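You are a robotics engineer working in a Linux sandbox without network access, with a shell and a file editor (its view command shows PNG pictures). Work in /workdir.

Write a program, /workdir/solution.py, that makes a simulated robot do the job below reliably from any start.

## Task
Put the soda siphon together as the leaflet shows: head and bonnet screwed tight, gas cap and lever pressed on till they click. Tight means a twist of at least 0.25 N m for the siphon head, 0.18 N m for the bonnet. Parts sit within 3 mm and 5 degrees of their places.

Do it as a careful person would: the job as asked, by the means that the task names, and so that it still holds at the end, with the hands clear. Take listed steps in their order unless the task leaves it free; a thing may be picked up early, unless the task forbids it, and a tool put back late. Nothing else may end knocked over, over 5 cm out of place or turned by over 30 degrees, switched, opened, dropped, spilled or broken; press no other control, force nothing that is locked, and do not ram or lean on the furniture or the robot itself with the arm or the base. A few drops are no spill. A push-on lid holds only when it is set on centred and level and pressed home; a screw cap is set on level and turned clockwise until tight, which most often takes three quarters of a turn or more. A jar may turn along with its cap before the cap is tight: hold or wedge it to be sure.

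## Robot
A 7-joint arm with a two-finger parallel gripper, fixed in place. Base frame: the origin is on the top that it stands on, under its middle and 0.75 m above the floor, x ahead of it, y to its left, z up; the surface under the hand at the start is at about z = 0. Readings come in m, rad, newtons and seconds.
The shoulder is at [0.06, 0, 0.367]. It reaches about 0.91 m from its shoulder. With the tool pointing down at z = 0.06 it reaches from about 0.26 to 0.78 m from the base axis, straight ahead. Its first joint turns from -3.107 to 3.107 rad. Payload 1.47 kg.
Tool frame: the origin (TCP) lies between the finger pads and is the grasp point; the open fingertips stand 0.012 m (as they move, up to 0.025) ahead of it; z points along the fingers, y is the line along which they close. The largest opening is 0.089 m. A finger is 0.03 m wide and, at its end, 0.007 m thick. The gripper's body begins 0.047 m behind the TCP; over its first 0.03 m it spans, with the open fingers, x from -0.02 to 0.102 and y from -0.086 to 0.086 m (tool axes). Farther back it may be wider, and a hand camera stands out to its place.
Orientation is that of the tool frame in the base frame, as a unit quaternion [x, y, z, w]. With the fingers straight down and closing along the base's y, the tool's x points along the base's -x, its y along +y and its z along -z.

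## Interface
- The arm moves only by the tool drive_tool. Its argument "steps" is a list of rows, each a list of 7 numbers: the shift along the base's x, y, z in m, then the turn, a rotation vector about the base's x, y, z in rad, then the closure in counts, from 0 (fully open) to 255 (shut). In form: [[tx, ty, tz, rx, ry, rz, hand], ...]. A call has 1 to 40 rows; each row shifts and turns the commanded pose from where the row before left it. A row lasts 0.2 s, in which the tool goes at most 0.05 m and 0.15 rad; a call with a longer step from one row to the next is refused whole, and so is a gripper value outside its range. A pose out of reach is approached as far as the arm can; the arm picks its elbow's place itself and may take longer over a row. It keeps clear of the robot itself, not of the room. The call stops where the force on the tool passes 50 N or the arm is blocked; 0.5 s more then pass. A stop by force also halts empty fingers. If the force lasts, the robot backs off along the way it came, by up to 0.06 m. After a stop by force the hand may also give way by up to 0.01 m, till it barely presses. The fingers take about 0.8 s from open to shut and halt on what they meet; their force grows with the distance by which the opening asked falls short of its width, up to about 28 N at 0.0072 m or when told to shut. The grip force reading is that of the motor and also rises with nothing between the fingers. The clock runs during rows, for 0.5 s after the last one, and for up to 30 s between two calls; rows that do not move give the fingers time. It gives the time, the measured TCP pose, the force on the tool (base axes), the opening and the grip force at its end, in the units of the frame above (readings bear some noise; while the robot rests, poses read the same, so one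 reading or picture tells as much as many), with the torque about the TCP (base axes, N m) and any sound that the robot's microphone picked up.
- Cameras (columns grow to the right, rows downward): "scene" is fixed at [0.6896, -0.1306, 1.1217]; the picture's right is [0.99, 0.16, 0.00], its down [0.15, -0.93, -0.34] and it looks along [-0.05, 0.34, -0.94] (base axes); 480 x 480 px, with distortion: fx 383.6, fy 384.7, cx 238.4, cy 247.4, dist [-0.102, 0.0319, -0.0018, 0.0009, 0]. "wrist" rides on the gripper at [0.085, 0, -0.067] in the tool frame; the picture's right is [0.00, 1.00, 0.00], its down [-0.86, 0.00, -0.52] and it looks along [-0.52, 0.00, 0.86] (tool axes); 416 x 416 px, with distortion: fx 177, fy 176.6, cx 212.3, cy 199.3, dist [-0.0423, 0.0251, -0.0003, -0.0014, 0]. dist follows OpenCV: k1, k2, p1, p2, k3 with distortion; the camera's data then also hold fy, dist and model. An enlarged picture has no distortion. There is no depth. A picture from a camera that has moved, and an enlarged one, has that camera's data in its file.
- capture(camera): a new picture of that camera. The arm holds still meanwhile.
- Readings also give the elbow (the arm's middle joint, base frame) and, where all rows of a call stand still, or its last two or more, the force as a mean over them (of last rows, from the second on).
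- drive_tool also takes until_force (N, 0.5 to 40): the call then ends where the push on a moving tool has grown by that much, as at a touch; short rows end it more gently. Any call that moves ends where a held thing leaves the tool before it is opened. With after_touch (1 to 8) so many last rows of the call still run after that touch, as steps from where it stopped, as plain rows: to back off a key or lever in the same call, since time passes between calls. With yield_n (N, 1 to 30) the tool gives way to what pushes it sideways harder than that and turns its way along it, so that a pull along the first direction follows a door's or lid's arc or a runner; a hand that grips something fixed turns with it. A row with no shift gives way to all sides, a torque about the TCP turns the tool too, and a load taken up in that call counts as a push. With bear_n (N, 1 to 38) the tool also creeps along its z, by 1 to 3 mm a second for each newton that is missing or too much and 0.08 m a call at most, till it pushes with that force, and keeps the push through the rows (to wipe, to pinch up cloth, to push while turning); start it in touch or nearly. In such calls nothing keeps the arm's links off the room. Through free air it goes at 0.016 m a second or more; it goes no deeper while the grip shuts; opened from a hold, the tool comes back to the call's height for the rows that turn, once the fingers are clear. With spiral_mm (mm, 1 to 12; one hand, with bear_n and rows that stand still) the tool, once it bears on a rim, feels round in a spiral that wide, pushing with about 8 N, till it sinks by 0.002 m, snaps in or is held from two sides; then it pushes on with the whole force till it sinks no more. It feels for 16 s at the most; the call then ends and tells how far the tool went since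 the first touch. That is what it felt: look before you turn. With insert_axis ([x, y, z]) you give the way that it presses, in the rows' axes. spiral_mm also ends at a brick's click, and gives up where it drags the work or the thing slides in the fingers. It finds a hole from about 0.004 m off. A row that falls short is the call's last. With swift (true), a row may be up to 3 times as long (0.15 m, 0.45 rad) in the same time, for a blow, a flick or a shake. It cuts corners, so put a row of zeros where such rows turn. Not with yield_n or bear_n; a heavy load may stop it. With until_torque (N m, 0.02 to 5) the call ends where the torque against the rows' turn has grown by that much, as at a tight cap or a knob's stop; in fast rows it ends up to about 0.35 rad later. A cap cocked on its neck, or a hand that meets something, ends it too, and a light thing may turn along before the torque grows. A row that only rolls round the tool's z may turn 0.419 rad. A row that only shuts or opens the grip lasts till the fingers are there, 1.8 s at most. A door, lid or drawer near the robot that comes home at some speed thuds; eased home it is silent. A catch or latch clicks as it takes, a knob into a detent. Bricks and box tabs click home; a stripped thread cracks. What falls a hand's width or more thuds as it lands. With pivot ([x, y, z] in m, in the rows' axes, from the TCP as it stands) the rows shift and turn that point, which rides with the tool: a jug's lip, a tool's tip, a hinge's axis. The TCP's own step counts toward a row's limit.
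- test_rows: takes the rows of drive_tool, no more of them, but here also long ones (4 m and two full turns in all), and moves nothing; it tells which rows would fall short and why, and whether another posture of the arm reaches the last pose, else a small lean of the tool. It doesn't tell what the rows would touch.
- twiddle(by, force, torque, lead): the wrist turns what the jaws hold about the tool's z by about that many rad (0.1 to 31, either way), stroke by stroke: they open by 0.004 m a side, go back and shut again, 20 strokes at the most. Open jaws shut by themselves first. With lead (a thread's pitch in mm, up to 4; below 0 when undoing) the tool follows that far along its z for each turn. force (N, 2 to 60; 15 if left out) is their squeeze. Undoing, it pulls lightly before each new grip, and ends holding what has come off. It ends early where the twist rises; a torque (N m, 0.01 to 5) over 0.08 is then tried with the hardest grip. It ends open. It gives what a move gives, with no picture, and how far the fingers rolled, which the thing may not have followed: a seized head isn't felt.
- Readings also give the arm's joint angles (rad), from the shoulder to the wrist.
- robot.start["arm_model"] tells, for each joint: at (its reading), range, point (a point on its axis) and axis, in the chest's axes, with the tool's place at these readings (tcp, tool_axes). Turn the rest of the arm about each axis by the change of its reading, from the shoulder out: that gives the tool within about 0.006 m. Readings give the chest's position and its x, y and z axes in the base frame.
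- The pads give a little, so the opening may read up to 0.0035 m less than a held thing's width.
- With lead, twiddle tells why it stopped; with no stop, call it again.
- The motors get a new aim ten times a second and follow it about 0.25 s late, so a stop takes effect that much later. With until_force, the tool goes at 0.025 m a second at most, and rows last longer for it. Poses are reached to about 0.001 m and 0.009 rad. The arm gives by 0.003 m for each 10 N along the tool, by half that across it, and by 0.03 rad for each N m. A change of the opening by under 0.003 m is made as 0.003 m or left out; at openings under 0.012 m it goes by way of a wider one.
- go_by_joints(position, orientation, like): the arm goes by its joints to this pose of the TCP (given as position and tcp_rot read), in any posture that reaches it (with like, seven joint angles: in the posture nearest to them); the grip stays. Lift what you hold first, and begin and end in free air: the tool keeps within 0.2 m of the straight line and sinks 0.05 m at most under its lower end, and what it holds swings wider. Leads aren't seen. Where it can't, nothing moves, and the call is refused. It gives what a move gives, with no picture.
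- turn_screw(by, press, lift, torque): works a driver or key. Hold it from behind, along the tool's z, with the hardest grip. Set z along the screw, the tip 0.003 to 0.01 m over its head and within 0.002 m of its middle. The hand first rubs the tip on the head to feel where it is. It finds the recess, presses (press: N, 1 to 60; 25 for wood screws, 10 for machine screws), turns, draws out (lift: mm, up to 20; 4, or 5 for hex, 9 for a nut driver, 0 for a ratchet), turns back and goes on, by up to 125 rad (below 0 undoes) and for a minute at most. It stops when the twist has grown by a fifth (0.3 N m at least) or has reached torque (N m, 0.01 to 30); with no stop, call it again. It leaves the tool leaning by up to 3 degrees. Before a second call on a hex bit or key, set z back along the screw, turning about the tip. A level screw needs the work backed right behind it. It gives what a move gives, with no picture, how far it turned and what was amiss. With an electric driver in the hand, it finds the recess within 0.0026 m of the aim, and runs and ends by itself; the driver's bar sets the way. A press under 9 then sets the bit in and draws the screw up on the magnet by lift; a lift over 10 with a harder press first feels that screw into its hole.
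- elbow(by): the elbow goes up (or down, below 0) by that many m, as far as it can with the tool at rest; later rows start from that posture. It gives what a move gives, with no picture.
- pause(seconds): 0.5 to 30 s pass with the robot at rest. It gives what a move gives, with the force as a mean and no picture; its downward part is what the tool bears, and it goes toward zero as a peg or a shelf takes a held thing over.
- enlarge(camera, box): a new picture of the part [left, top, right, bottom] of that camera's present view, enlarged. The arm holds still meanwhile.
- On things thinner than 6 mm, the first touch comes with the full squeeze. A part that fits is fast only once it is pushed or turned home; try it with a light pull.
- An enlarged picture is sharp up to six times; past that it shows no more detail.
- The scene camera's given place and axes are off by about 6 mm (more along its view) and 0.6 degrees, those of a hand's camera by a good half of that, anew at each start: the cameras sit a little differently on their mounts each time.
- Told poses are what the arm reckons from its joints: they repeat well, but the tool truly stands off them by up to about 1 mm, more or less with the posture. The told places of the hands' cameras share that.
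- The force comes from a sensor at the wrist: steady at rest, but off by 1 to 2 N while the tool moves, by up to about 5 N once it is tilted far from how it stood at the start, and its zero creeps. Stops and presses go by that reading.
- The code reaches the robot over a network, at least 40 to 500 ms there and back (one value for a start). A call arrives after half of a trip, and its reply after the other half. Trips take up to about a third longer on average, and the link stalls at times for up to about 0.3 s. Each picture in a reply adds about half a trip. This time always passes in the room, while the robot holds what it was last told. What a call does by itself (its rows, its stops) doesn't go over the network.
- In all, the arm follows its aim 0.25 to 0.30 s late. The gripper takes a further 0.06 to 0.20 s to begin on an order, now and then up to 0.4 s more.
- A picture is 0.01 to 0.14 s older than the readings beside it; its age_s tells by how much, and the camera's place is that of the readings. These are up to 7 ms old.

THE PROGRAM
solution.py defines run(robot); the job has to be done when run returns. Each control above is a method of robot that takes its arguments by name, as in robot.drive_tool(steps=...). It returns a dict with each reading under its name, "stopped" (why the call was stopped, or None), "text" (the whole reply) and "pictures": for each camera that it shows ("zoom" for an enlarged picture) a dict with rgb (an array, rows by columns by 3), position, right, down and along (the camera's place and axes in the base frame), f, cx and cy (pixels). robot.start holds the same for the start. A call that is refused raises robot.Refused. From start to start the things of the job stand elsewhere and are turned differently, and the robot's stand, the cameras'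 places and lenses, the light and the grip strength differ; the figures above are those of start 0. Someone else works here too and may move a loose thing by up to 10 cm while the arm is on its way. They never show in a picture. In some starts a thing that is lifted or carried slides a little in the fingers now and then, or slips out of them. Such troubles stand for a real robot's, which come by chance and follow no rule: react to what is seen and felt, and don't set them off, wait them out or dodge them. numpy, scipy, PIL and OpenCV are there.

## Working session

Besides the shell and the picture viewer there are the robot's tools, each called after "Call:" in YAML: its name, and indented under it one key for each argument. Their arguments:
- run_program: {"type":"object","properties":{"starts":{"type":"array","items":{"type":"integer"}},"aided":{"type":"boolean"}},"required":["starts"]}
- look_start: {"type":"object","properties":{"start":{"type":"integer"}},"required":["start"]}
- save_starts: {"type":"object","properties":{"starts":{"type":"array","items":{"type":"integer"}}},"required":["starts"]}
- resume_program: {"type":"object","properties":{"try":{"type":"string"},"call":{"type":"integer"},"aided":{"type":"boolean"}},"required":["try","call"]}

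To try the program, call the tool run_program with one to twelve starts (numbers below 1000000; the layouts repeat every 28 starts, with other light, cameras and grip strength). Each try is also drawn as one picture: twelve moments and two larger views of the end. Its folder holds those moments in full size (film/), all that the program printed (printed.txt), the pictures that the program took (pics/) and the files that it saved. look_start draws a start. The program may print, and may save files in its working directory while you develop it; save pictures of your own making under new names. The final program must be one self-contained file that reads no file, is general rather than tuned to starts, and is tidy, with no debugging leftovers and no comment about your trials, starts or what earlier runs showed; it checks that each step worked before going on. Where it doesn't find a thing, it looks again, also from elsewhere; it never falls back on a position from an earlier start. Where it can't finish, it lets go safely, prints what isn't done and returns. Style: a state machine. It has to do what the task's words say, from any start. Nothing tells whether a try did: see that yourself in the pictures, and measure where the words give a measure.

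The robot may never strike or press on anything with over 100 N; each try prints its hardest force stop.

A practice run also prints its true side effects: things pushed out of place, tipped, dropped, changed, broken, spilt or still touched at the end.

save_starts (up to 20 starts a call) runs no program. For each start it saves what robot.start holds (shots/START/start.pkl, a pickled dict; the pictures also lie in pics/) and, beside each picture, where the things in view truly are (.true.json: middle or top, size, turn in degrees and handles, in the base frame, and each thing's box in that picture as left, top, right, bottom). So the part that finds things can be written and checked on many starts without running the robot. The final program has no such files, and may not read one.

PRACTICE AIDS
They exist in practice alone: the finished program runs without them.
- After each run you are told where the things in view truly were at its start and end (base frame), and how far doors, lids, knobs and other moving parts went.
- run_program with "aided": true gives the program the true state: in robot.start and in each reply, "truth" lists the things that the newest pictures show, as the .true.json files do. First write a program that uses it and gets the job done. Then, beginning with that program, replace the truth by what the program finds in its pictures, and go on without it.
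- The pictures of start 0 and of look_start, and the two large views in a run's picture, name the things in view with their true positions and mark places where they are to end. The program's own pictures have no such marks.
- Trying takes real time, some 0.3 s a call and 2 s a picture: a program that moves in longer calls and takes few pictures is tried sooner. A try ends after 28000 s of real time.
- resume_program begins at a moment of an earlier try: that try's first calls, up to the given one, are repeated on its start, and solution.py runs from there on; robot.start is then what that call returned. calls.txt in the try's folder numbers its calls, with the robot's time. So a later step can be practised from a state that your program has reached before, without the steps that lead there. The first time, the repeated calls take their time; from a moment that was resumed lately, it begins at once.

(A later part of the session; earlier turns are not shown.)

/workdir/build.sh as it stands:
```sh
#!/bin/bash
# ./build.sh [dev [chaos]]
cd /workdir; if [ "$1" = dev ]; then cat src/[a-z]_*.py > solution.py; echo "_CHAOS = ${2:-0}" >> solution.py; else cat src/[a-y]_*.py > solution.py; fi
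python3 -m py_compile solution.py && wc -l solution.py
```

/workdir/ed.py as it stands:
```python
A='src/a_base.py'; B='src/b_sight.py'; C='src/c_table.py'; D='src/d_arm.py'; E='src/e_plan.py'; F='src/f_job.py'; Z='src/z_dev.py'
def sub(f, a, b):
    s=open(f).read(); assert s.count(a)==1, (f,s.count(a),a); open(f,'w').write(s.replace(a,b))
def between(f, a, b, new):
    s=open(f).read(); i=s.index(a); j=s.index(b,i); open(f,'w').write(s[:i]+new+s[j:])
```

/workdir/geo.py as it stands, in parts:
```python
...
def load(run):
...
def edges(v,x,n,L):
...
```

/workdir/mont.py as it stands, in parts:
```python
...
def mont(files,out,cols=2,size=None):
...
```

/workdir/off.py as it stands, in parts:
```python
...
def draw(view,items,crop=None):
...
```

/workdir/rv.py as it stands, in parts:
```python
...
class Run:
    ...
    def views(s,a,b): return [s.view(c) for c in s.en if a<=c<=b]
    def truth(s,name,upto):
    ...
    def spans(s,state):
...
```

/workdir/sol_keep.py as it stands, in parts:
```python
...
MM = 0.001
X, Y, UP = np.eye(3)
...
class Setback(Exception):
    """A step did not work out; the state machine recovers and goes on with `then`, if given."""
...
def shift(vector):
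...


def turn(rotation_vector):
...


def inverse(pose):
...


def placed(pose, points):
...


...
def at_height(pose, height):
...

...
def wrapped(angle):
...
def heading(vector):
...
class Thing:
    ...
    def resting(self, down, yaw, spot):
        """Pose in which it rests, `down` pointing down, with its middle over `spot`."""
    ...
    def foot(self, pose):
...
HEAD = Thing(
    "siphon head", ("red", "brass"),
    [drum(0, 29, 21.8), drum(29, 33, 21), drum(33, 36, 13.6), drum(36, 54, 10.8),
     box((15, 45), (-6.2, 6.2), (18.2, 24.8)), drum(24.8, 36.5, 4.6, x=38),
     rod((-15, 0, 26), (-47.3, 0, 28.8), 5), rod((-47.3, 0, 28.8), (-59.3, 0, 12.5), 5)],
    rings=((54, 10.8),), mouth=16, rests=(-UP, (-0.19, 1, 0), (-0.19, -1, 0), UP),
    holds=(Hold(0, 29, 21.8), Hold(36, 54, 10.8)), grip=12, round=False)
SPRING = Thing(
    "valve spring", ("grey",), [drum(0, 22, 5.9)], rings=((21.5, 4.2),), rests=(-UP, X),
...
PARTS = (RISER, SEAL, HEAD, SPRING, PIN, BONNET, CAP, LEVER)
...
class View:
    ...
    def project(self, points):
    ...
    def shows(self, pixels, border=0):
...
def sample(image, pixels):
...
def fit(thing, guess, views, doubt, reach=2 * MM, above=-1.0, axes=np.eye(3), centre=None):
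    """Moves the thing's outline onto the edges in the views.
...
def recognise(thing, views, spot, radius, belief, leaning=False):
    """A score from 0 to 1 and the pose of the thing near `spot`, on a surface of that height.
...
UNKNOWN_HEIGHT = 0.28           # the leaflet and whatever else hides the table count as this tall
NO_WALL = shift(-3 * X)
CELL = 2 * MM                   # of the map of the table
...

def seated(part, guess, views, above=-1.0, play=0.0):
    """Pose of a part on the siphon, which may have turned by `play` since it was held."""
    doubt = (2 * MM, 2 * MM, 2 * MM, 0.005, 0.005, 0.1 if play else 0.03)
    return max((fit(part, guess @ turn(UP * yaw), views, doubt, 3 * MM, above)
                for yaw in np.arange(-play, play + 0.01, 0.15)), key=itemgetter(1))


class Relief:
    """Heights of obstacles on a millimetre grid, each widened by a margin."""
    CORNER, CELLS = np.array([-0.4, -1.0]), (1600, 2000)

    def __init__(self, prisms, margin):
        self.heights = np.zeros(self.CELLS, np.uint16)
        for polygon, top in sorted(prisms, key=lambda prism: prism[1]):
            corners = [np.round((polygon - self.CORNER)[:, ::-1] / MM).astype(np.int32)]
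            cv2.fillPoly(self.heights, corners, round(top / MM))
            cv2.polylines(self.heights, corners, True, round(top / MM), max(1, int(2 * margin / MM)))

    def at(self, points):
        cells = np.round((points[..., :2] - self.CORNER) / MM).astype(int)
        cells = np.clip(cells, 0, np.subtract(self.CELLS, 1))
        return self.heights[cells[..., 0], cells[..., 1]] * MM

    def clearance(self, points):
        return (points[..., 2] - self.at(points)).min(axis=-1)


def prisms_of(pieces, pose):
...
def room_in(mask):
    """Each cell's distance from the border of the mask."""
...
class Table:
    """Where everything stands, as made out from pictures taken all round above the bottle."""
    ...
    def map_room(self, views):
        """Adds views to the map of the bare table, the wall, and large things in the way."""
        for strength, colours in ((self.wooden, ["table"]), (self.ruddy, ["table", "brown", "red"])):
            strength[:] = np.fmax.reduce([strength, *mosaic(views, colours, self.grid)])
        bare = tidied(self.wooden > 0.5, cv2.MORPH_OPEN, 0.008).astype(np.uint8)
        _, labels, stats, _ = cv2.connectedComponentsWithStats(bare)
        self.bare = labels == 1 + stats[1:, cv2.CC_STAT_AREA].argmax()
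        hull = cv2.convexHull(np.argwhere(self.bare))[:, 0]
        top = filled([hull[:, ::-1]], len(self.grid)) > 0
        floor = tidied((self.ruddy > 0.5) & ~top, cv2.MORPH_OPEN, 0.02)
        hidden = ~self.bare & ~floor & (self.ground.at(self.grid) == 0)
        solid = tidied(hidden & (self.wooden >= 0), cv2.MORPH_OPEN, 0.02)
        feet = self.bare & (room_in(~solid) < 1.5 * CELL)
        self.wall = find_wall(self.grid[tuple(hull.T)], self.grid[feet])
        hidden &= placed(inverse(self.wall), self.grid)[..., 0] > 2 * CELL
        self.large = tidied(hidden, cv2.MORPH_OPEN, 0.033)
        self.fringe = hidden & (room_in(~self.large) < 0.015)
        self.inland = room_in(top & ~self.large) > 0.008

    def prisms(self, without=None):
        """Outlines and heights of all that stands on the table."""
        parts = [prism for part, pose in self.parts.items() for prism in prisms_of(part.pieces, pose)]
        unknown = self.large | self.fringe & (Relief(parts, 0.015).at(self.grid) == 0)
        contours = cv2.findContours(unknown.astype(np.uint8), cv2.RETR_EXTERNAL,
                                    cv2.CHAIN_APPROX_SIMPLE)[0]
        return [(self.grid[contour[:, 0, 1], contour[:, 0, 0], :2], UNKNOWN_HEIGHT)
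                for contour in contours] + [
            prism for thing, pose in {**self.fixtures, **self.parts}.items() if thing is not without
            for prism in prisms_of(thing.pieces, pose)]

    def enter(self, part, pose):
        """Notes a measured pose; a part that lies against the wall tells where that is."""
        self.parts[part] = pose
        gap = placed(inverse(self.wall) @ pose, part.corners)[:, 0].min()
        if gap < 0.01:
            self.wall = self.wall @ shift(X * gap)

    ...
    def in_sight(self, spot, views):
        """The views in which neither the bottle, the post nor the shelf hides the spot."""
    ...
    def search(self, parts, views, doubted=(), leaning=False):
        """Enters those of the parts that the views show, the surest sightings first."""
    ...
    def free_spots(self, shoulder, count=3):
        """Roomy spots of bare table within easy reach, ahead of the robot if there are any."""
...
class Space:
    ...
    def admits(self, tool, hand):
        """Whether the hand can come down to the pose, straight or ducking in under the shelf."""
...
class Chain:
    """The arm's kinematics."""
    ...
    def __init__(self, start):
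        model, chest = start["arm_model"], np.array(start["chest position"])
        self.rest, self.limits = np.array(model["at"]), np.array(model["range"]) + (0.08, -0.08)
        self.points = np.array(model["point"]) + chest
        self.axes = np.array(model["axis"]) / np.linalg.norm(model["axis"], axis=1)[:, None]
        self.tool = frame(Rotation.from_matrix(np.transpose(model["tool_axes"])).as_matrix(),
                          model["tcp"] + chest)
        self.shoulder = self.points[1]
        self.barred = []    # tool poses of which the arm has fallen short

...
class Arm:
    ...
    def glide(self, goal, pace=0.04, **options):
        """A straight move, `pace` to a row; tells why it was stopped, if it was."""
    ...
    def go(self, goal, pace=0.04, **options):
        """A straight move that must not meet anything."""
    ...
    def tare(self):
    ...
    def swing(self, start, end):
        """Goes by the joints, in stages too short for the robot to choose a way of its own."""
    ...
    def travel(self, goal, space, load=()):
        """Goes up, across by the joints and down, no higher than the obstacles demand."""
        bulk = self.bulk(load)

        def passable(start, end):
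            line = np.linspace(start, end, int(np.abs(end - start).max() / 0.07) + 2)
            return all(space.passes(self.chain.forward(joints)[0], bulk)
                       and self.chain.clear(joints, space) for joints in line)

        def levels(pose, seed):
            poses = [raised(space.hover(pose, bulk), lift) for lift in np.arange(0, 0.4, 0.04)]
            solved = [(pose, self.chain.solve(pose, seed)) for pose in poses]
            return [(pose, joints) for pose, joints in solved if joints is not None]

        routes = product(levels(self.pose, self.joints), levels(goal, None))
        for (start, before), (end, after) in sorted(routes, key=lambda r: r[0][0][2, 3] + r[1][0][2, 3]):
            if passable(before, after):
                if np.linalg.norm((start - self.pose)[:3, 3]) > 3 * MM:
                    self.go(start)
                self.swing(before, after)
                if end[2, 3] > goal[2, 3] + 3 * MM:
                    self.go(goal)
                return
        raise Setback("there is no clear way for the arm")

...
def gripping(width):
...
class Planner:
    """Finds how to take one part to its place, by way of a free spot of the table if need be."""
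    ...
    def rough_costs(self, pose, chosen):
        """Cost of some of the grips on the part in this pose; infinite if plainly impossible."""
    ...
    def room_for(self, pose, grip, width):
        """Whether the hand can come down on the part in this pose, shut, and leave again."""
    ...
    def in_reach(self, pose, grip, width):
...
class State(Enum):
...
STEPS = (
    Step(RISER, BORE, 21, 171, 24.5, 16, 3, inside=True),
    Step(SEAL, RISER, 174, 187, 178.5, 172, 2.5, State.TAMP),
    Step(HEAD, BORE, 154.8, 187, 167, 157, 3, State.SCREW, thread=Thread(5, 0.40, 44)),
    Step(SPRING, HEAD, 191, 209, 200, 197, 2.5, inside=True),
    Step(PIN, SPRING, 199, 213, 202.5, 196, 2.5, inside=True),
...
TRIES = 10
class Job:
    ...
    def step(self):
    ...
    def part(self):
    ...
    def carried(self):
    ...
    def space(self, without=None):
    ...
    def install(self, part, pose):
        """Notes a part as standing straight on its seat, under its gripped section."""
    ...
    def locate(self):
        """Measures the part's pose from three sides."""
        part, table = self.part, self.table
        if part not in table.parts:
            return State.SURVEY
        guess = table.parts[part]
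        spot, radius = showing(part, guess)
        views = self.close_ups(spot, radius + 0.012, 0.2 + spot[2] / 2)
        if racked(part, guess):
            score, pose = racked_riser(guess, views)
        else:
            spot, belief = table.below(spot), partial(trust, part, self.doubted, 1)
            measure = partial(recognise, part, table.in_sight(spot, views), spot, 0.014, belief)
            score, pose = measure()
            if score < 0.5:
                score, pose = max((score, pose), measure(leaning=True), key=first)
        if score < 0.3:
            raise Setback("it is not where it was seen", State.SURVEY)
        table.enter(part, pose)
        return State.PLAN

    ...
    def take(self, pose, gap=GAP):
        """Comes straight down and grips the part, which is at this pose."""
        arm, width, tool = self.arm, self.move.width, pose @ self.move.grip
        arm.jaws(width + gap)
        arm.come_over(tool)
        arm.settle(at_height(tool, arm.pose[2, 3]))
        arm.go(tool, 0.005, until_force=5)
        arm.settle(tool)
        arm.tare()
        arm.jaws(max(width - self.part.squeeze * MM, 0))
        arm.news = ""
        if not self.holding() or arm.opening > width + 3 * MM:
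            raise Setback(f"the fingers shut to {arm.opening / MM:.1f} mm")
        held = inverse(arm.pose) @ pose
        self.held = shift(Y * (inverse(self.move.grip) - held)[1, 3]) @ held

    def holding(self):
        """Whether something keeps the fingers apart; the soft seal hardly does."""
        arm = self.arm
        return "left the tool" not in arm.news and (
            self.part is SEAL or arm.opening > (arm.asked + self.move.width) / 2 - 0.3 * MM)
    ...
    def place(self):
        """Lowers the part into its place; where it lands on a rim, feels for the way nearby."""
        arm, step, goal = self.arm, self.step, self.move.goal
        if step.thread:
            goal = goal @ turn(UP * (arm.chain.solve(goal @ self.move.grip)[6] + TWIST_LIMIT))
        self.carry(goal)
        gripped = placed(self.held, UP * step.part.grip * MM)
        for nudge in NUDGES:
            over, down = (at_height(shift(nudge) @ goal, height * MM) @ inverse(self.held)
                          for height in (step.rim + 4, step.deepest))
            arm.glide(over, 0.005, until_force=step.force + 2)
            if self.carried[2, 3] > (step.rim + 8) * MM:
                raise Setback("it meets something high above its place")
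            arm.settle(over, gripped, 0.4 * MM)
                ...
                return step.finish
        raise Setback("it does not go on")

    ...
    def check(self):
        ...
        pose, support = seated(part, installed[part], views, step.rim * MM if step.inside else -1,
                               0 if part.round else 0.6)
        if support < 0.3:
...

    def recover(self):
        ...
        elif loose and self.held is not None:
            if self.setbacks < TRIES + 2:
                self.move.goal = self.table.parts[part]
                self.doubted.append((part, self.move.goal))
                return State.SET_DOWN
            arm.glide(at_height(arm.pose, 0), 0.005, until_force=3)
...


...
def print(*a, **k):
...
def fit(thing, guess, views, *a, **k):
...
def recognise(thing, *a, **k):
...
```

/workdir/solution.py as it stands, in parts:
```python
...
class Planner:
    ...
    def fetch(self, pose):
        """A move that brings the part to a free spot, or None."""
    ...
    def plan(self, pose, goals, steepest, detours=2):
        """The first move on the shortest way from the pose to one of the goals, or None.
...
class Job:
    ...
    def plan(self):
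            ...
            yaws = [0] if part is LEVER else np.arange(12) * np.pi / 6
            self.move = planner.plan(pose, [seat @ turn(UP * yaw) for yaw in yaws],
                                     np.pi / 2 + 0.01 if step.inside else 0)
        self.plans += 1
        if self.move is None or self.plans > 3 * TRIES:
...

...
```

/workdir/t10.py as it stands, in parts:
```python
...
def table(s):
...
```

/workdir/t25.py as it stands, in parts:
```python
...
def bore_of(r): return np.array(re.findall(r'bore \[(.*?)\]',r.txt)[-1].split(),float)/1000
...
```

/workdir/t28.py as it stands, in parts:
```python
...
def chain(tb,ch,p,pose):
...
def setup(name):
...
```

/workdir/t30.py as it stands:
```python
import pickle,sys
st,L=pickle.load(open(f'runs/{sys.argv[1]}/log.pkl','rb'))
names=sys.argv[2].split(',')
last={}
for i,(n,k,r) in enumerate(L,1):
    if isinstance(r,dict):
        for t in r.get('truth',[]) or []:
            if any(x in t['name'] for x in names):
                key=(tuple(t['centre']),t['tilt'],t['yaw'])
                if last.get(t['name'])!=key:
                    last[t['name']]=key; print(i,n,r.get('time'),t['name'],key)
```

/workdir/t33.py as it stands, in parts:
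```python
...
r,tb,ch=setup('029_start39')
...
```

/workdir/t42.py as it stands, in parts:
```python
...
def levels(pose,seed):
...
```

```bash
cd /workdir; grep -v "^    touch\|^    roll" runs/031_start42/dev.txt | awk '/locate siphon head/{f=1} f{print} /screw siphon head/{exit}' | grep -v "^\[.*\(plan\|recover\|pick\)" | cut -c1-150 | head -70
```

```text
[160 t=305] locate siphon head
    located sup 0.67  err [ 0.5  0.6 -0.1] lean 91.1/90 yaw -0.5
    tilt 25>75 width 21.6 final False goal [487.7 -24.7   0. ]
    pre-grasp sup 0.90 moved [-0.1 -0.2  0. ] err [ 0.3  0.5 -0.1] lean 90.9/90 yaw -0.7
    grip 21.2 27.2 F [0.  0.3 0. ]
[173 t=334] set_down siphon head
      heard thud at call 176
siphon head, SET_DOWN: a move was cut short (the held thing left the tool; the commanded pose is now the measured one)
[179 t=344] survey siphon head
    siphon head [ 198.7 -467.6] e18 | valve spring [ 483.4 -166.1] e1 | valve pin [ 589.7 -318.1] e2 | bonnet [ 227.5 -346.6] e2 | gas cap [ 113.7 -39
[196 t=363] locate siphon head
    located leaning sup 0.70  err [-0.1  0.2  1.4] lean 117.7/116 yaw 28.7
siphon head, PLAN: there is no way to take it
[203 t=386] survey siphon head
    siphon head [ 196.8 -461.9] e14 | valve spring [ 483.7 -166.6] e1 | valve pin [ 589.8 -318.6] e2 | bonnet [ 227.6 -346.8] e1 | gas cap [ 113.8 -39
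[220 t=417] locate siphon head
    located leaning sup 0.77  err [-0.1  0.2  1.2] lean 117.4/116 yaw 28.3
siphon head, PLAN: there is no way to take it
[226 t=443] survey siphon head
    siphon head [ 198.8 -467.6] e18 | valve spring [ 483.4 -166.5] e1 | valve pin [ 590.  -318.5] e2 | bonnet [ 227.4 -346.5] e2 | gas cap [ 113.8 -39
[242 t=470] locate siphon head
    located leaning sup 0.69  err [-0.   0.3  1.3] lean 117.6/116 yaw 28.7
siphon head, PLAN: there is no way to take it
[249 t=493] survey siphon head
    siphon head [ 196.7 -462. ] e14 | valve spring [ 483.9 -166.9] e1 | valve pin [ 590.2 -318.5] e2 | bonnet [ 227.8 -346.5] e1 | gas cap [ 114.  -39
[265 t=521] locate siphon head
    located leaning sup 0.76  err [-0.1  0.4  1.1] lean 117.9/116 yaw 28.7
siphon head, PLAN: there is no way to take it
[272 t=548] survey siphon head
    siphon head [ 199.2 -467.4] e18 | valve spring [ 483.8 -167. ] e1 | valve pin [ 590.3 -318.4] e2 | bonnet [ 227.6 -346.5] e2 | gas cap [ 114.1 -39
[289 t=578] locate siphon head
    located sup 0.29  err [ 2.4 -3.5  3. ] lean 179.5/116 yaw 40.4
siphon head, LOCATE: it is not where it was seen
[296 t=605] survey siphon head
    siphon head [ 205.9 -450.8] e2 | valve spring [ 483.7 -167. ] e1 | valve pin [ 589.9 -318.4] e2 | bonnet [ 227.5 -346.7] e1 | gas cap [ 113.6 -394
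[329 t=682] locate siphon head
    located leaning sup 0.85  err [-0.   0.7  1.5] lean 117.7/116 yaw 28.9
siphon head, PLAN: there is no way to take it
[338 t=702] survey siphon head
    siphon head [ 195.8 -461.9] e15 | valve spring [ 484.  -166.9] e1 | valve pin [ 589.8 -318.3] e2 | bonnet [ 227.7 -346.5] e1 | gas cap [ 113.7 -39
[354 t=749] locate siphon head
    located sup 0.30  err [ 3.  -1.8  2.9] lean 0.3/116 yaw 57.6
siphon head, LOCATE: it is not where it was seen
[362 t=774] survey siphon head
    siphon head [ 196. -471.] e23 | valve spring [ 483.5 -167. ] e1 | valve pin [ 590.2 -318.4] e2 | bonnet [ 227.4 -346.6] e1 | gas cap [ 113.6 -394.
[378 t=799] locate siphon head
    located leaning sup 0.36  err [ -8.6 -14.2   0.4] lean 117.3/116 yaw -121.2
    tilt 42>51 width 21.6 final False goal [441.7 -28.7  12. ]
    pre-grasp sup 0.32 moved [-0.8  1.2 -0. ] err [ -9.4 -13.    0.4] lean 117.3/116 yaw -119.7
    grip 19.2 27.6 F [-0.1  0.7  1.4]
[398 t=865] set_down siphon head
siphon head, SET_DOWN: a move was cut short (stopped in row 5: the held thing left the tool; the commanded pose is now the measured one)
[402 t=873] survey siphon head
    siphon head [ 231.9 -452.7] e3 | valve spring [ 483.9 -166.9] e1 | valve pin [ 590.  -318.3] e2 | bonnet [ 227.2 -346.5] e2 | gas cap [ 113.7 -394
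[419 t=890] locate siphon head
    located sup 0.66  err [-1.2 -0.5 -0.8] lean 89.7/90 yaw -0.3
    tilt 22>75 width 21.6 final False goal [457.6 -37.9   0. ]
    pre-grasp sup 0.75 moved [ 0.5 -0.5 -0. ] err [-0.7 -1.  -0.8] lean 89.7/90 yaw -0.3
    grip 22.0 27.8 F [-0.3  0.2  0. ]
[440 t=956] set_down siphon head
    held sups [0.54, 0.6, 0.38, 0.37] open 22.0 moved [-0.3  0.1 -0.3] before: err [-0.1  0.4  1.8] lean 0.4/1 yaw 0.9 after: err [-0.4  0.5  1.5] lea
[451 t=977] locate siphon head
    located sup 0.67  err [-0.6  0.9  0.1] lean 0.1/0 yaw -0.2
    tilt 0>0 width 43.6 final True goal [ 449.7 -295.3  157. ]
    pre-grasp sup 0.80 moved [ 0.1 -0.1  0.1] err [-0.5  0.7  0.1] lean 0.1/0 yaw -0.2
    grip 44.0 27.1 F [ 0.2 -0.1  0.2]
[464 t=1001] place siphon head
    held sups [0.8, 0.59, 0.64, 0.57] open 44.0 moved [-0.   0.3 -0.6] before: err [-0.7  0.4  0.9] lean 0.0/0 yaw -0.7 after: err [-0.7  0.6  0.4] le
[473 t=1017] screw siphon head
```

```bash
cd /workdir; cat t34.py; cat > t43.py <<'E'
from t28 import *
np.set_printoptions(precision=2)
r=Run('031_start42'); v=r.views(180,196)[:12]; tb=Table(v,bore_of(r)); tb.search(PARTS[2:],v); ch=Chain(r.start)
base=at_height(shift(tb.bore),0)
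for s in STEPS[:2]: tb.parts[s.part]=base@shift((0,0,s.seat*MM))
vs=r.views(197,203)
sc,pose=recognise(HEAD,vs,np.array([.2,-.46,0]),0.02,lambda p:1,True); tb.enter(HEAD,pose)
print(sc,pose,placed(inverse(tb.wall),placed(pose,HEAD.corners))[:,0].min(),HEAD.foot(pose))
mont([draw(x,[(HEAD,pose)]) for x in vs]+[np.clip(x.rgb,0,255).astype(np.uint8) for x in v if x.shows(x.project(pose[:3,3]))][:3],'m.png',3,400)
pl=Planner(HEAD,tb,ch)
c=np.arange(len(pl.grips.poses)); rc=pl.rough_costs(pose,c); ok=np.flatnonzero(np.isfinite(rc)); print(len(c),len(ok))
ok=ok[np.argsort((rc+pl.grips.costs)[ok])][::max(1,len(ok)//400)]
a=[pl.space.admits(pose@pl.grips.poses[i],gripping(pl.grips.widths[i])) for i in ok]
b=[pl.room_for(pose,pl.grips.poses[i],pl.grips.widths[i]) for i in ok]
d=[x and pl.in_reach(pose,pl.grips.poses[i],pl.grips.widths[i]) for x,i in zip(b,ok)]
print(len(ok),sum(a),sum(b),sum(d))
print(pl.spots)
print(chain(tb,ch,HEAD,pose))
pickle.dump((pose,),open('/tmp/p.pkl','wb'))
E
python3 t43.py
```

```text
from t33 import *
def low(p,down,d,y):
    spot=ch.shoulder*[1,1,0]+level(az)*d; pose=p.resting(down,az+y,spot); tb.parts[p]=pose
    pl=Planner(p,tb,ch); tools=pose@pl.grips.poses; st=ch.strain(tools); tl=np.degrees(np.arccos(np.clip(-tools[:,2,2],-1,1)))
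    print(p.name,d,round(np.degrees(y)))
    for w in np.unique(pl.grips.widths):
        ids=np.flatnonzero((pl.grips.widths==w)&(tl<81)); ids=ids[np.argsort(st[ids])]
        adm=next((i for i in ids[:3000] if pl.space.admits(tools[i],gripping(w))),None)
        room=next((i for i in ids[:3000] if pl.room_for(pose,pl.grips.poses[i],w)),None)
        f=lambda i: 'none' if i is None else f'{st[i]:.3f} tilt {tl[i]:.0f}'
        print('  w',round(w*1000),len(ids),'best',f(ids[0]),'| admits',f(adm),'| room',f(room))
low(LEVER,-UP,0.79,np.pi/2); low(LEVER,-UP,0.82,np.pi); low(LEVER,-UP,0.82,np.pi*.75)
for y in (0,np.pi/4,np.pi,1.25*np.pi): low(HEAD,HEAD.rests[1],0.82,y)
0.7135490453310436 [[-0.52 -0.56 -0.64  0.22]
 [-0.79  0.04  0.61 -0.47]
 [-0.32  0.82 -0.47  0.04]
 [ 0.    0.    0.    1.  ]] 0.2318003569724098 0.0003241962329003714
134402 119
119 116 0 0
[array([ 0.6 , -0.09,  0.  ]), array([ 0.45, -0.03,  0.  ]), array([ 0.32, -0.44,  0.  ])]
head FAIL 3s
```

View /workdir/m.png

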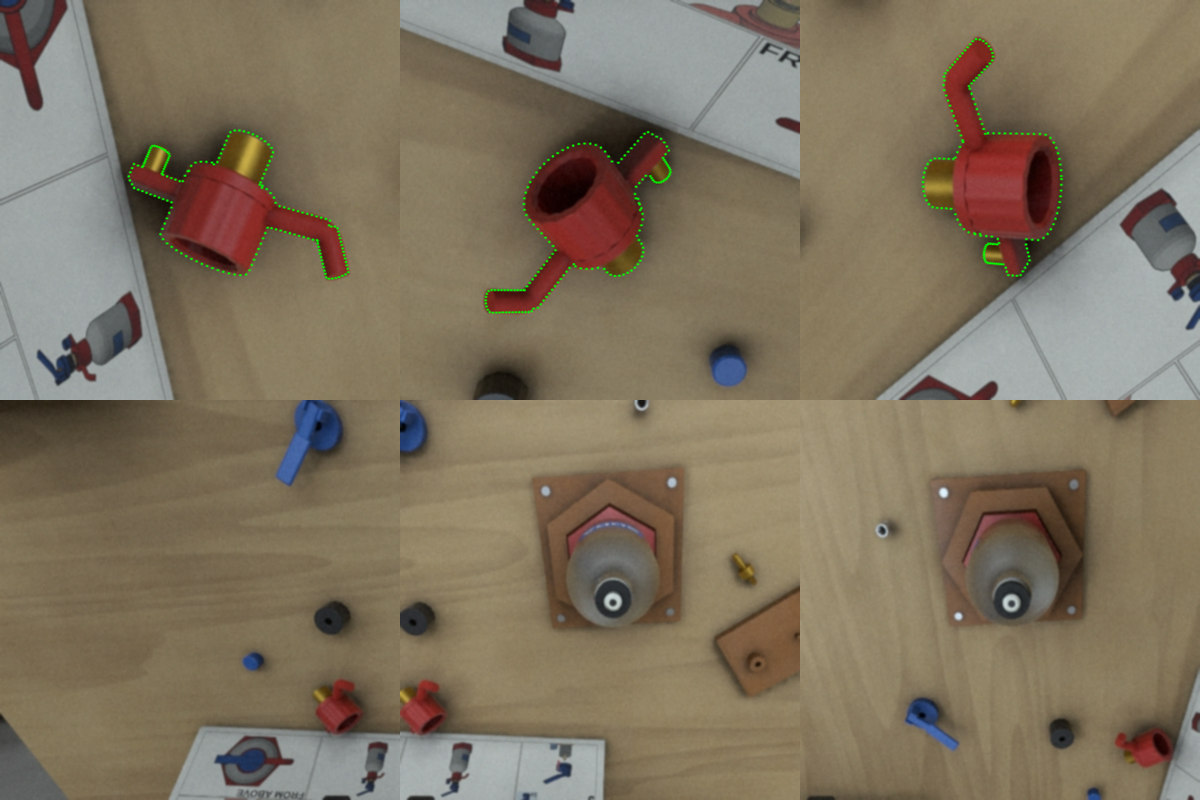

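```bash
cd /workdir; python3 - <<'E'
import json,glob,numpy as np,collections
names=collections.Counter()
for s in range(28):
    T={}
    for f in glob.glob(f'shots/{s}/*.true.json')+glob.glob(f'shots/{s}/pics/*.true.json'):
        d=json.load(open(f)); d=d if isinstance(d,list) else d.get('things',d)
        for t in d: T[t['name']]=t
    names.update(T.keys())
    if 'leaflet' in T and 'siphon bottle' in T:
        b=np.array(T['siphon bottle']['centre'])
        o=[(k,(np.array(t['centre'])-b).round(2).tolist()[:2],t['size'],t['yaw']) for k,t in T.items() if k not in('siphon bottle','riser tube','neck seal','siphon head','valve spring','valve pin','bonnet','gas cap','soda lever','peg board')]
        print(s,T['siphon bottle']['yaw'],o)
print(names)
E
```

```text
2 -135.0 [('leaflet', [0.01, -0.44], [0.42, 0.193, 0.265], -133.0)]
11 -135.0 [('leaflet', [0.07, -0.38], [0.42, 0.193, 0.265], -139.0)]
14 180.0 [('leaflet', [-0.24, -0.31], [0.42, 0.193, 0.265], 174.0)]
Counter({'riser tube': 20, 'neck seal': 20, 'valve spring': 20, 'valve pin': 20, 'siphon head': 20, 'gas cap': 20, 'soda lever': 20, 'bonnet': 19, 'siphon bottle': 15, 'peg board': 11, 'gas cartridge box': 3, 'leaflet': 3})
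```

```bash
cd /workdir; cat > t44.py <<'E'
from t28 import *
np.set_printoptions(precision=3)
ims=[]
for name in sys.argv[1:]:
    r=Run(name); a,b,p=next(r.spans('survey')); v=r.views(a,b)[:12]; tb=Table(v,bore_of(r))
    W=inverse(tb.wall); out=[]
    h=np.dstack([tb.large*255,tb.bare*120,tb.fringe*200]).astype(np.uint8).copy()
    for nm in ('leaflet','gas cartridge box'):
        t=r.truth(nm,len(r.L))
        if t:
            c=np.array(t['centre']); yaw=np.radians(t['yaw'])
            out.append((nm,placed(W,c)[:2]-[0,placed(W,tb.bore)[1]],t['size'],round(np.degrees(wrapped(yaw-heading(tb.wall[:3,0]))))))
            s=t['size']; cs=placed(shift(c)@turn(UP*yaw),np.array([[x*s[0]/2,y*s[1]/2,0] for x,y in((1,1),(1,-1),(-1,-1),(-1,1))]))
            cv2.polylines(h,[((cs-tb.grid[0,0])[:,[1,0]]/CELL).astype(np.int32)],True,(255,255,255))
    print(name,placed(W,tb.bore)[0].round(3),out)
    ims.append(h[::-1,::-1].copy())
mont(ims,'m.png',4,330)
E
python3 t44.py 031_start29 031_start30 031_start31 031_start32 031_start33 031_start42 031_start43 031_start45
```

```text
031_start29 0.439 [('leaflet', array([0.13 , 0.321]), [0.42, 0.193, 0.265], 91), ('gas cartridge box', array([ 0.083, -0.416]), [0.095, 0.042, 0.072], 95)]
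031_start30 0.441 [('leaflet', array([0.121, 0.302]), [0.42, 0.193, 0.265], 92), ('gas cartridge box', array([ 0.089, -0.418]), [0.095, 0.042, 0.072], 96)]
031_start31 0.436 [('leaflet', array([0.152, 0.35 ]), [0.42, 0.193, 0.265], 98), ('gas cartridge box', array([ 0.087, -0.42 ]), [0.095, 0.042, 0.072], 96)]
031_start32 0.44 [('leaflet', array([0.134, 0.267]), [0.42, 0.193, 0.265], 87), ('gas cartridge box', array([ 0.085, -0.416]), [0.095, 0.042, 0.072], 95)]
031_start33 0.439 [('leaflet', array([0.096, 0.189]), [0.42, 0.193, 0.265], 92), ('gas cartridge box', array([ 0.099, -0.427]), [0.095, 0.042, 0.072], 97)]
031_start42 0.437 [('leaflet', array([0.128, 0.24 ]), [0.42, 0.193, 0.265], 84), ('gas cartridge box', array([ 0.091, -0.423]), [0.095, 0.042, 0.072], 96)]
031_start43 0.439 [('leaflet', array([0.132, 0.23 ]), [0.42, 0.193, 0.265], 96), ('gas cartridge box', array([ 0.089, -0.42 ]), [0.095, 0.042, 0.072], 96)]
031_start45 0.436 [('leaflet', array([0.2  , 0.336]), [0.42, 0.193, 0.265], 97), ('gas cartridge box', array([ 0.087, -0.422]), [0.095, 0.042, 0.072], 96)]
```

View /workdir/m.png

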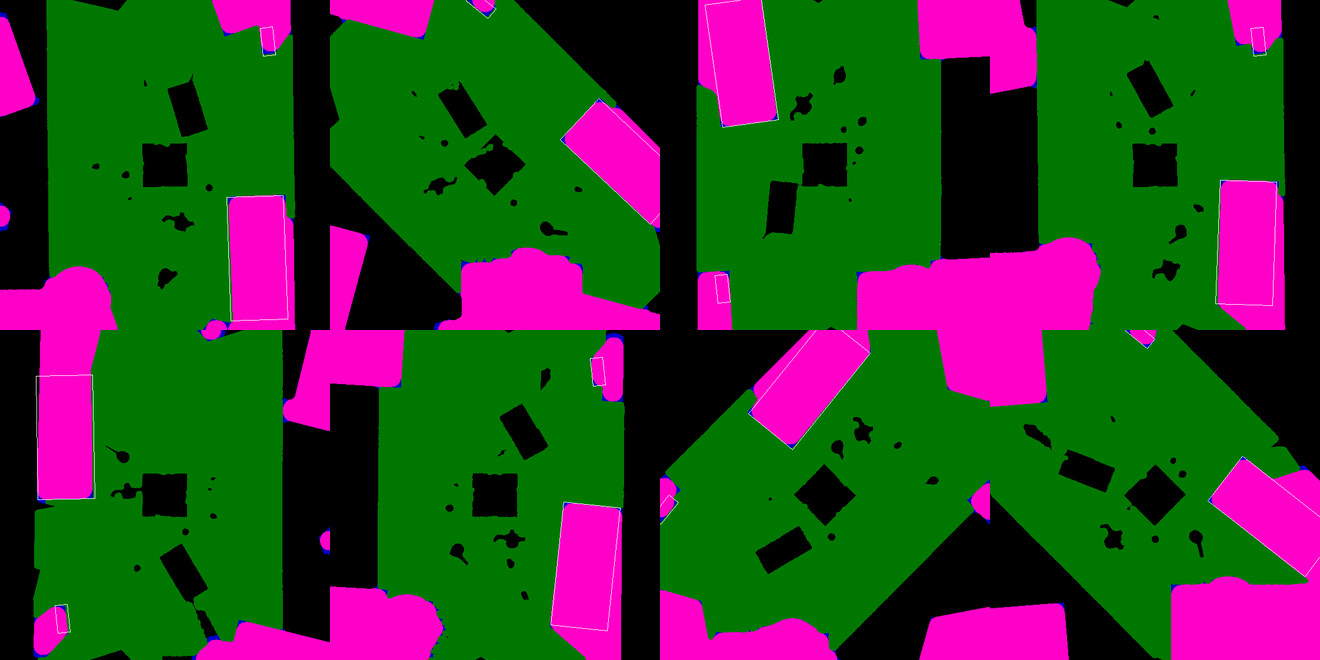

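```bash
cd /workdir; grep -v "^    touch\|^    roll" runs/029_start39/dev.txt | awk '/locate neck seal/{f=1} f{print}' | grep -v "^\[.*\(plan\|recover\|pick\)" | cut -c1-130 | head -24;  python3 t30.py 029_start39 "neck seal" | cut -c1-100 | head
```

```text
[94 t=158] locate neck seal
    located sup 0.75  err [ 0.4 -1.1  0.1] lean 0.2/0
    tilt 45>45 width 26.0 final False goal [362.5 308.9   0. ]
    pre-grasp sup 0.88 moved [-1.1  2.3 -0.1] err [-0.7  1.2 -0. ] lean 0.2/0
    grip 22.7 12.7 F [ 0.   0.  -0.1]
[111 t=189] set_down neck seal
neck seal, SET_DOWN: a move was cut short (stopped in row 2: the held thing left the tool; the commanded pose is now the measured 
[115 t=194] survey neck seal
    neck seal [726.4 422.1] e7 | siphon head [470.3  -1.1] e2 | valve spring [499.  281.1] e1 | valve pin [399.9 168.7] e2 | bonne
[132 t=209] locate neck seal
    located sup 0.75  err [-0.4 -1.4  0. ] lean 0.2/0
    tilt 30>30 width 26.0 final False goal [362.5 308.9   0. ]
    pre-grasp sup 0.83 moved [-0.6  2.2 -0.2] err [-1.   0.8 -0.1] lean 0.2/0
    grip 23.5 0.1 F [ 0.  -0.4  0.1]
[151 t=257] set_down neck seal
    held sups [0.12, 0.05, 0.05, 0.04] open 23.5 moved [0. 0. 0.] before: err [-407.1 -161.9   26.9] lean 0.3/0 after: err [-407.1
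[162 t=271] locate neck seal
    located sup 0.00  err [-769. -471.    0.] lean 0.0/0
neck seal, LOCATE: it is not where it was seen
[169 t=281] survey neck seal
    neck seal [770.4 469.1] e2 | siphon head [470.1  -1. ] e2 | valve spring [499.5 280.3] e2 | valve pin [399.8 168.7] e2 | bonne
[186 t=295] locate neck seal
    located sup 0.68  err [ 0.5 -1.7  0. ] lean 0.2/0
neck seal, PLAN: there is no way to take it
1 go_by_joints 1.6 neck seal ((0.729, 0.429, 0.004), 0, 33.0)
111 drive_tool 188.8 neck seal ((0.73, 0.428, 0.004), 0, 31.0)
112 drive_tool 189.8 neck seal ((0.73, 0.428, 0.004), 0, 30.0)
149 drive_tool 254.5 neck seal ((0.769, 0.471, 0.004), 0, 21.0)
```

```bash
cd /workdir; rm -rf src_v8; cp -r src src_v8; cat > e16.py <<'E'
from ed import *
sub(A,"""    rings=((54, 10.8),), mouth=16, rests=(-UP, (-0.19, 1, 0), (-0.19, -1, 0), UP),
""","""    rings=((54, 10.8),), mouth=16,
    rests=(-UP, (-0.19, 1, 0), (-0.19, -1, 0), UP, (0.32, 0.82, 0.47), (0.32, -0.82, 0.47)),
""")
between(C,"def seated(","class Relief",'''def seated(part, guess, views, above=-1.0, any_way_round=False):
    """Pose of a part on the siphon, and the share of its outline that lies on edges."""
    doubt = (2 * MM, 2 * MM, 2 * MM, 0.005, 0.005, 0.1 if any_way_round else 0.03)
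    yaws = np.arange(42 if any_way_round else 1) * np.pi / 21
    return max((fit(part, guess @ turn(UP * yaw), views, doubt, 3 * MM, above) for yaw in yaws),
               key=itemgetter(1))


''')
sub(F,"""                               0 if part.round else 0.6)""","""                               any_way_round=not part.round)""")
sub(F,"""            measure = partial(recognise, part, table.in_sight(spot, views), spot, 0.014, belief)""",
"""            measure = partial(recognise, part, table.in_sight(spot, views), spot,
                              part.size / 3 + 0.01, belief)""")
between(F,"            arm.tare()\n            arm.glide(at_height(arm.pose, down[2, 3])","        raise Setback(\"it does not go on\")",'''            arm.tare()
            for push in (step.force, 1.6 * step.force):
                arm.glide(at_height(arm.pose, down[2, 3]), 0.002, until_force=push)
                if not self.holding():
                    raise Setback("it has slipped out of the fingers")
                if self.carried[2, 3] < step.started * MM:
                    self.install(step.part, self.carried)
                    self.fast = step.finish is State.LET_GO
                    return step.finish
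                if self.carried[2, 3] > (step.rim - 1.5) * MM:
                    break
''')
sub(F,"""            if self.setbacks < TRIES + 2:
""","""            if self.setbacks < TRIES + 2:
                if not self.move.final:
                    arm.chain.barred.append(self.move.goal @ self.move.grip)
""")
sub(D,"# tool poses of which the arm has fallen short","# tool poses to which the arm did not get")
between(D,"        routes = product(levels","        raise Setback(\"there is no clear way",'''        ends = sorted(product(levels(self.pose, self.joints), levels(goal, None)),
                      key=lambda pair: pair[0][0][2, 3] + pair[1][0][2, 3])
        for arch, ((start, before), (end, after)) in product((0, 0.3, 0.6), ends):
            middle = (before + after) / 2 - arch * np.eye(7)[1]
            legs = [(before, middle), (middle, after)] if arch else [(before, after)]
            if all(passable(*leg) for leg in legs):
                if np.linalg.norm((start - self.pose)[:3, 3]) > 3 * MM:
                    self.go(start)
                for leg in legs:
                    self.swing(*leg)
                if end[2, 3] > goal[2, 3] + 3 * MM:
                    self.go(goal)
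                return
''')
sub(D,'''        """Goes up, across by the joints and down, no higher than the obstacles demand."""
''','''        """Goes up, across by the joints and down, no higher than the obstacles demand.

        Where no height will do, the shoulder tips back halfway, which arches the path.
        """
''')
# the leaflet's slope
sub(C,"""NO_WALL = shift""","""SLOPE = ((0.03, 0.08), (0.06, 0.14), (0.09, 0.2))   # its height up to so far behind its foot
NO_WALL = shift""")
sub(C,"""        self.fringe = hidden & (room_in(~self.large) < 0.015)
        self.inland = room_in(top & ~self.large) > 0.008
""","""        self.fringe = hidden & (room_in(~self.large) < 0.015)
        self.inland = room_in(top & ~self.large) > 0.008
        self.heights = np.full(self.large.shape, UNKNOWN_HEIGHT)
        by_wall = placed(inverse(self.wall), self.grid)[..., 0] < 0.33
        for depth, height in reversed(SLOPE):
            ahead = self.grid - self.grid[0, 0] + self.wall[:3, 0] * (depth + 0.015)
            free = sample(room_in(~self.large), ahead[..., [1, 0]] / CELL) > 0.015
            self.heights[by_wall & free] = height
""")
between(C,"        contours = cv2.findContours(unknown","    def enter(",'''        steps = [(self.grid[contour[:, 0, 1], contour[:, 0, 0], :2], height)
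                 for height in np.unique(self.heights)
                 for contour in cv2.findContours(np.uint8(unknown & (self.heights >= height)),
                                                 cv2.RETR_EXTERNAL, cv2.CHAIN_APPROX_SIMPLE)[0]]
        return steps + [prism for thing, pose in {**self.fixtures, **self.parts}.items()
                        if thing is not without for prism in prisms_of(thing.pieces, pose)]

''')
E
python3 e16.py; python3 t43.py | tail -5; cat > t45.py <<'E'
from t28 import *
ims=[]
for name in sys.argv[1:]:
    r=Run(name); a,b,p=next(r.spans('survey')); v=r.views(a,b)[:12]; tb=Table(v,bore_of(r))
    H=Relief(tb.prisms(),0).at(tb.grid)
    h=np.dstack([np.clip(H/0.28,0,1)*255,tb.bare*120,tb.bare*0]).astype(np.uint8).copy()
    t=r.truth('leaflet',len(r.L)); c=np.array(t['centre'])*(1,1,0); yaw=np.radians(t['yaw'])
    P=shift(c)@turn(UP*yaw); L=placed(inverse(P),tb.grid)
    sgn=np.sign(P[:3,1]@tb.wall[:3,0]); d=0.0965-sgn*L[...,1]
    true=np.where((abs(L[...,0])<.208)&(d>.004)&(d<.14),0.005+d*1.88,0)
    M=Relief(tb.prisms(),8*MM).at(tb.grid)
    print(name,'max true above model',(true-M).max().round(3),((true-M)>0).sum())
    h[(true-M)>0]=(255,255,255)
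    ims.append(h[::-1,::-1].copy())
mont(ims,'m.png',4,330)
E
python3 t45.py 031_start29 031_start30 031_start31 031_start32 031_start33 031_start42 031_start43 031_start45
```

```text
 [ 0.    0.    0.    1.  ]] 0.2318003569724098 0.0003241962329003714
134402 233
233 224 6 3
[array([ 0.6 , -0.09,  0.  ]), array([ 0.45, -0.03,  0.  ]), array([ 0.32, -0.44,  0.  ])]
head FAIL 69s
031_start29 max true above model 0.0 0
031_start30 max true above model 0.0 0
031_start31 max true above model 0.0 0
031_start32 max true above model 0.0 0
031_start33 max true above model 0.0 0
031_start42 max true above model 0.0 0
031_start43 max true above model 0.0 0
031_start45 max true above model 0.0 0
```

View /workdir/m.png

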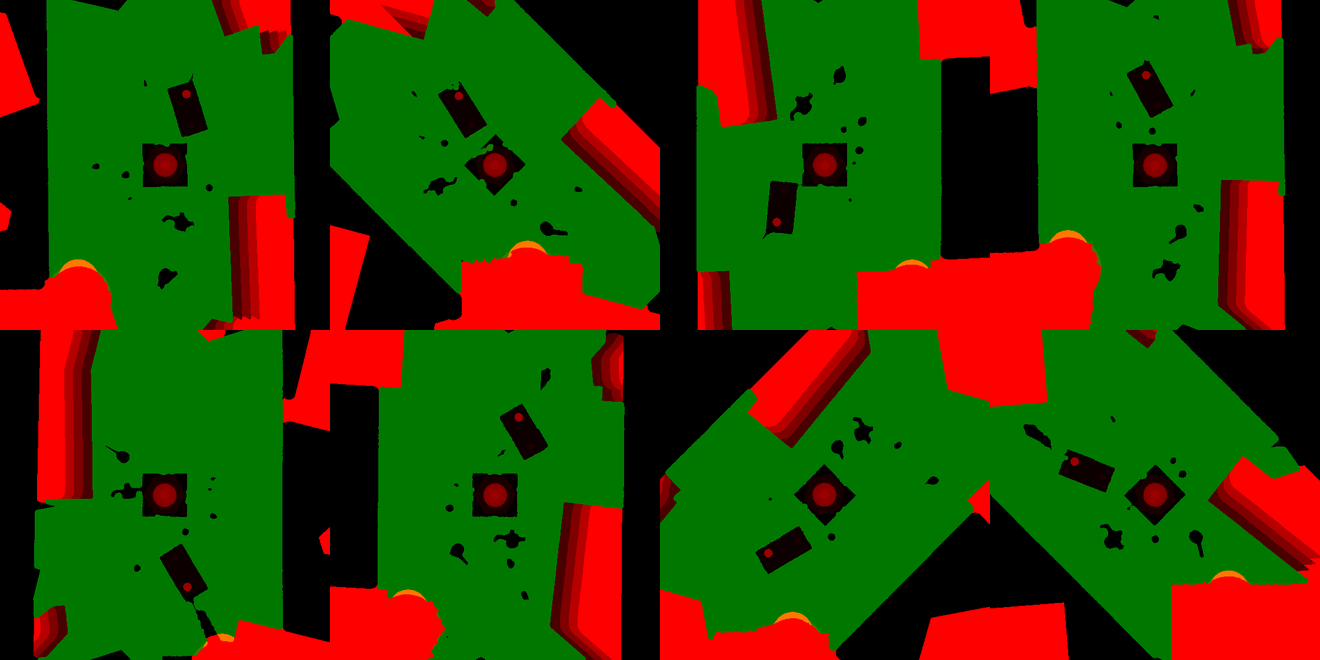

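```bash
cd /workdir; cat > t46.py <<'E'
from t28 import *
r,tb,ch=setup('031_start42')
spot=tb.free_spots(ch.shoulder)[0]; print(spot)
for d in HEAD.rests[3:]:
    pose=HEAD.resting(d,1.0,spot); tb.parts[HEAD]=pose; pl=Planner(HEAD,tb,ch)
    c=np.arange(len(pl.grips.poses)); rc=pl.rough_costs(pose,c); ok=np.flatnonzero(np.isfinite(rc))
    good=[i for i in ok[::max(1,len(ok)//1500)] if pl.room_for(pose,pl.grips.poses[i],pl.grips.widths[i])]
    import collections
    print(d,len(ok),len(good),collections.Counter((round(pl.grips.widths[i]*1000),round(np.degrees(pl.grips.pitches[i]))) for i in good))
    print(chain(tb,ch,HEAD,pose),flush=True)
E
python3 t46.py
```

```text
[ 0.6 -0.1  0. ]
[0. 0. 1.] 23145 782 Counter({(44, 165): 269, (44, 150): 248, (44, 135): 166, (44, 120): 70, (44, 105): 29})
head 60>30 w44L 30>60 w22S 0>0 w44 6s
(0.32, 0.82, 0.47) 5616 353 Counter({(44, 150): 73, (44, 120): 63, (44, 135): 58, (44, 105): 53, (44, 90): 47, (44, 75): 36, (44, 60): 15, (22, 120): 5, (44, 45): 3})
head 35>11 w44L 45>45 w22S 0>0 w44 6s
(0.32, -0.82, 0.47) 5652 414 Counter({(44, 150): 100, (44, 165): 80, (44, 135): 79, (44, 120): 63, (44, 105): 49, (44, 90): 39, (22, 120): 4})
head 35>11 w44L 24>51 w22T 0>0 w44 4s
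```

```bash
cd /workdir; python3 - <<'E'
from ed import *
sub(F,"""            self.move = planner.plan(pose, [seat @ turn(UP * yaw) for yaw in yaws],
                                     np.pi / 2 + 0.01 if step.inside else 0)
""","""            goals = [seat @ turn(UP * yaw) for yaw in yaws]
            steepest = np.pi / 2 + 0.01 if step.inside else 0
            self.move = planner.plan(pose, goals, steepest) or planner.fetch(pose)
""")
E
sed -i 's/^print(chain(tb,ch,HEAD,pose))/m=pl.fetch(pose); print(m and (m.width,m.goal,(pose@m.grip)[:3,2],(m.goal@m.grip)[:3,2]))/' t43.py; python3 t43.py | tail -6; ./build.sh dev; python3 -c "import ast;ast.parse(open('solution.py').read())"
```

```text
233 224 6 3
[array([ 0.6 , -0.09,  0.  ]), array([ 0.45, -0.03,  0.  ]), array([ 0.32, -0.44,  0.  ])]
(np.float64(0.0216), array([[-0.45, -0.57, -0.69,  0.62],
       [-0.83, -0.01,  0.55, -0.12],
       [-0.32,  0.82, -0.47,  0.03],
       [ 0.  ,  0.  ,  0.  ,  1.  ]]), array([-0.12, -0.07, -0.99]), array([-0.11, -0.08, -0.99]))
1961 solution.py
```

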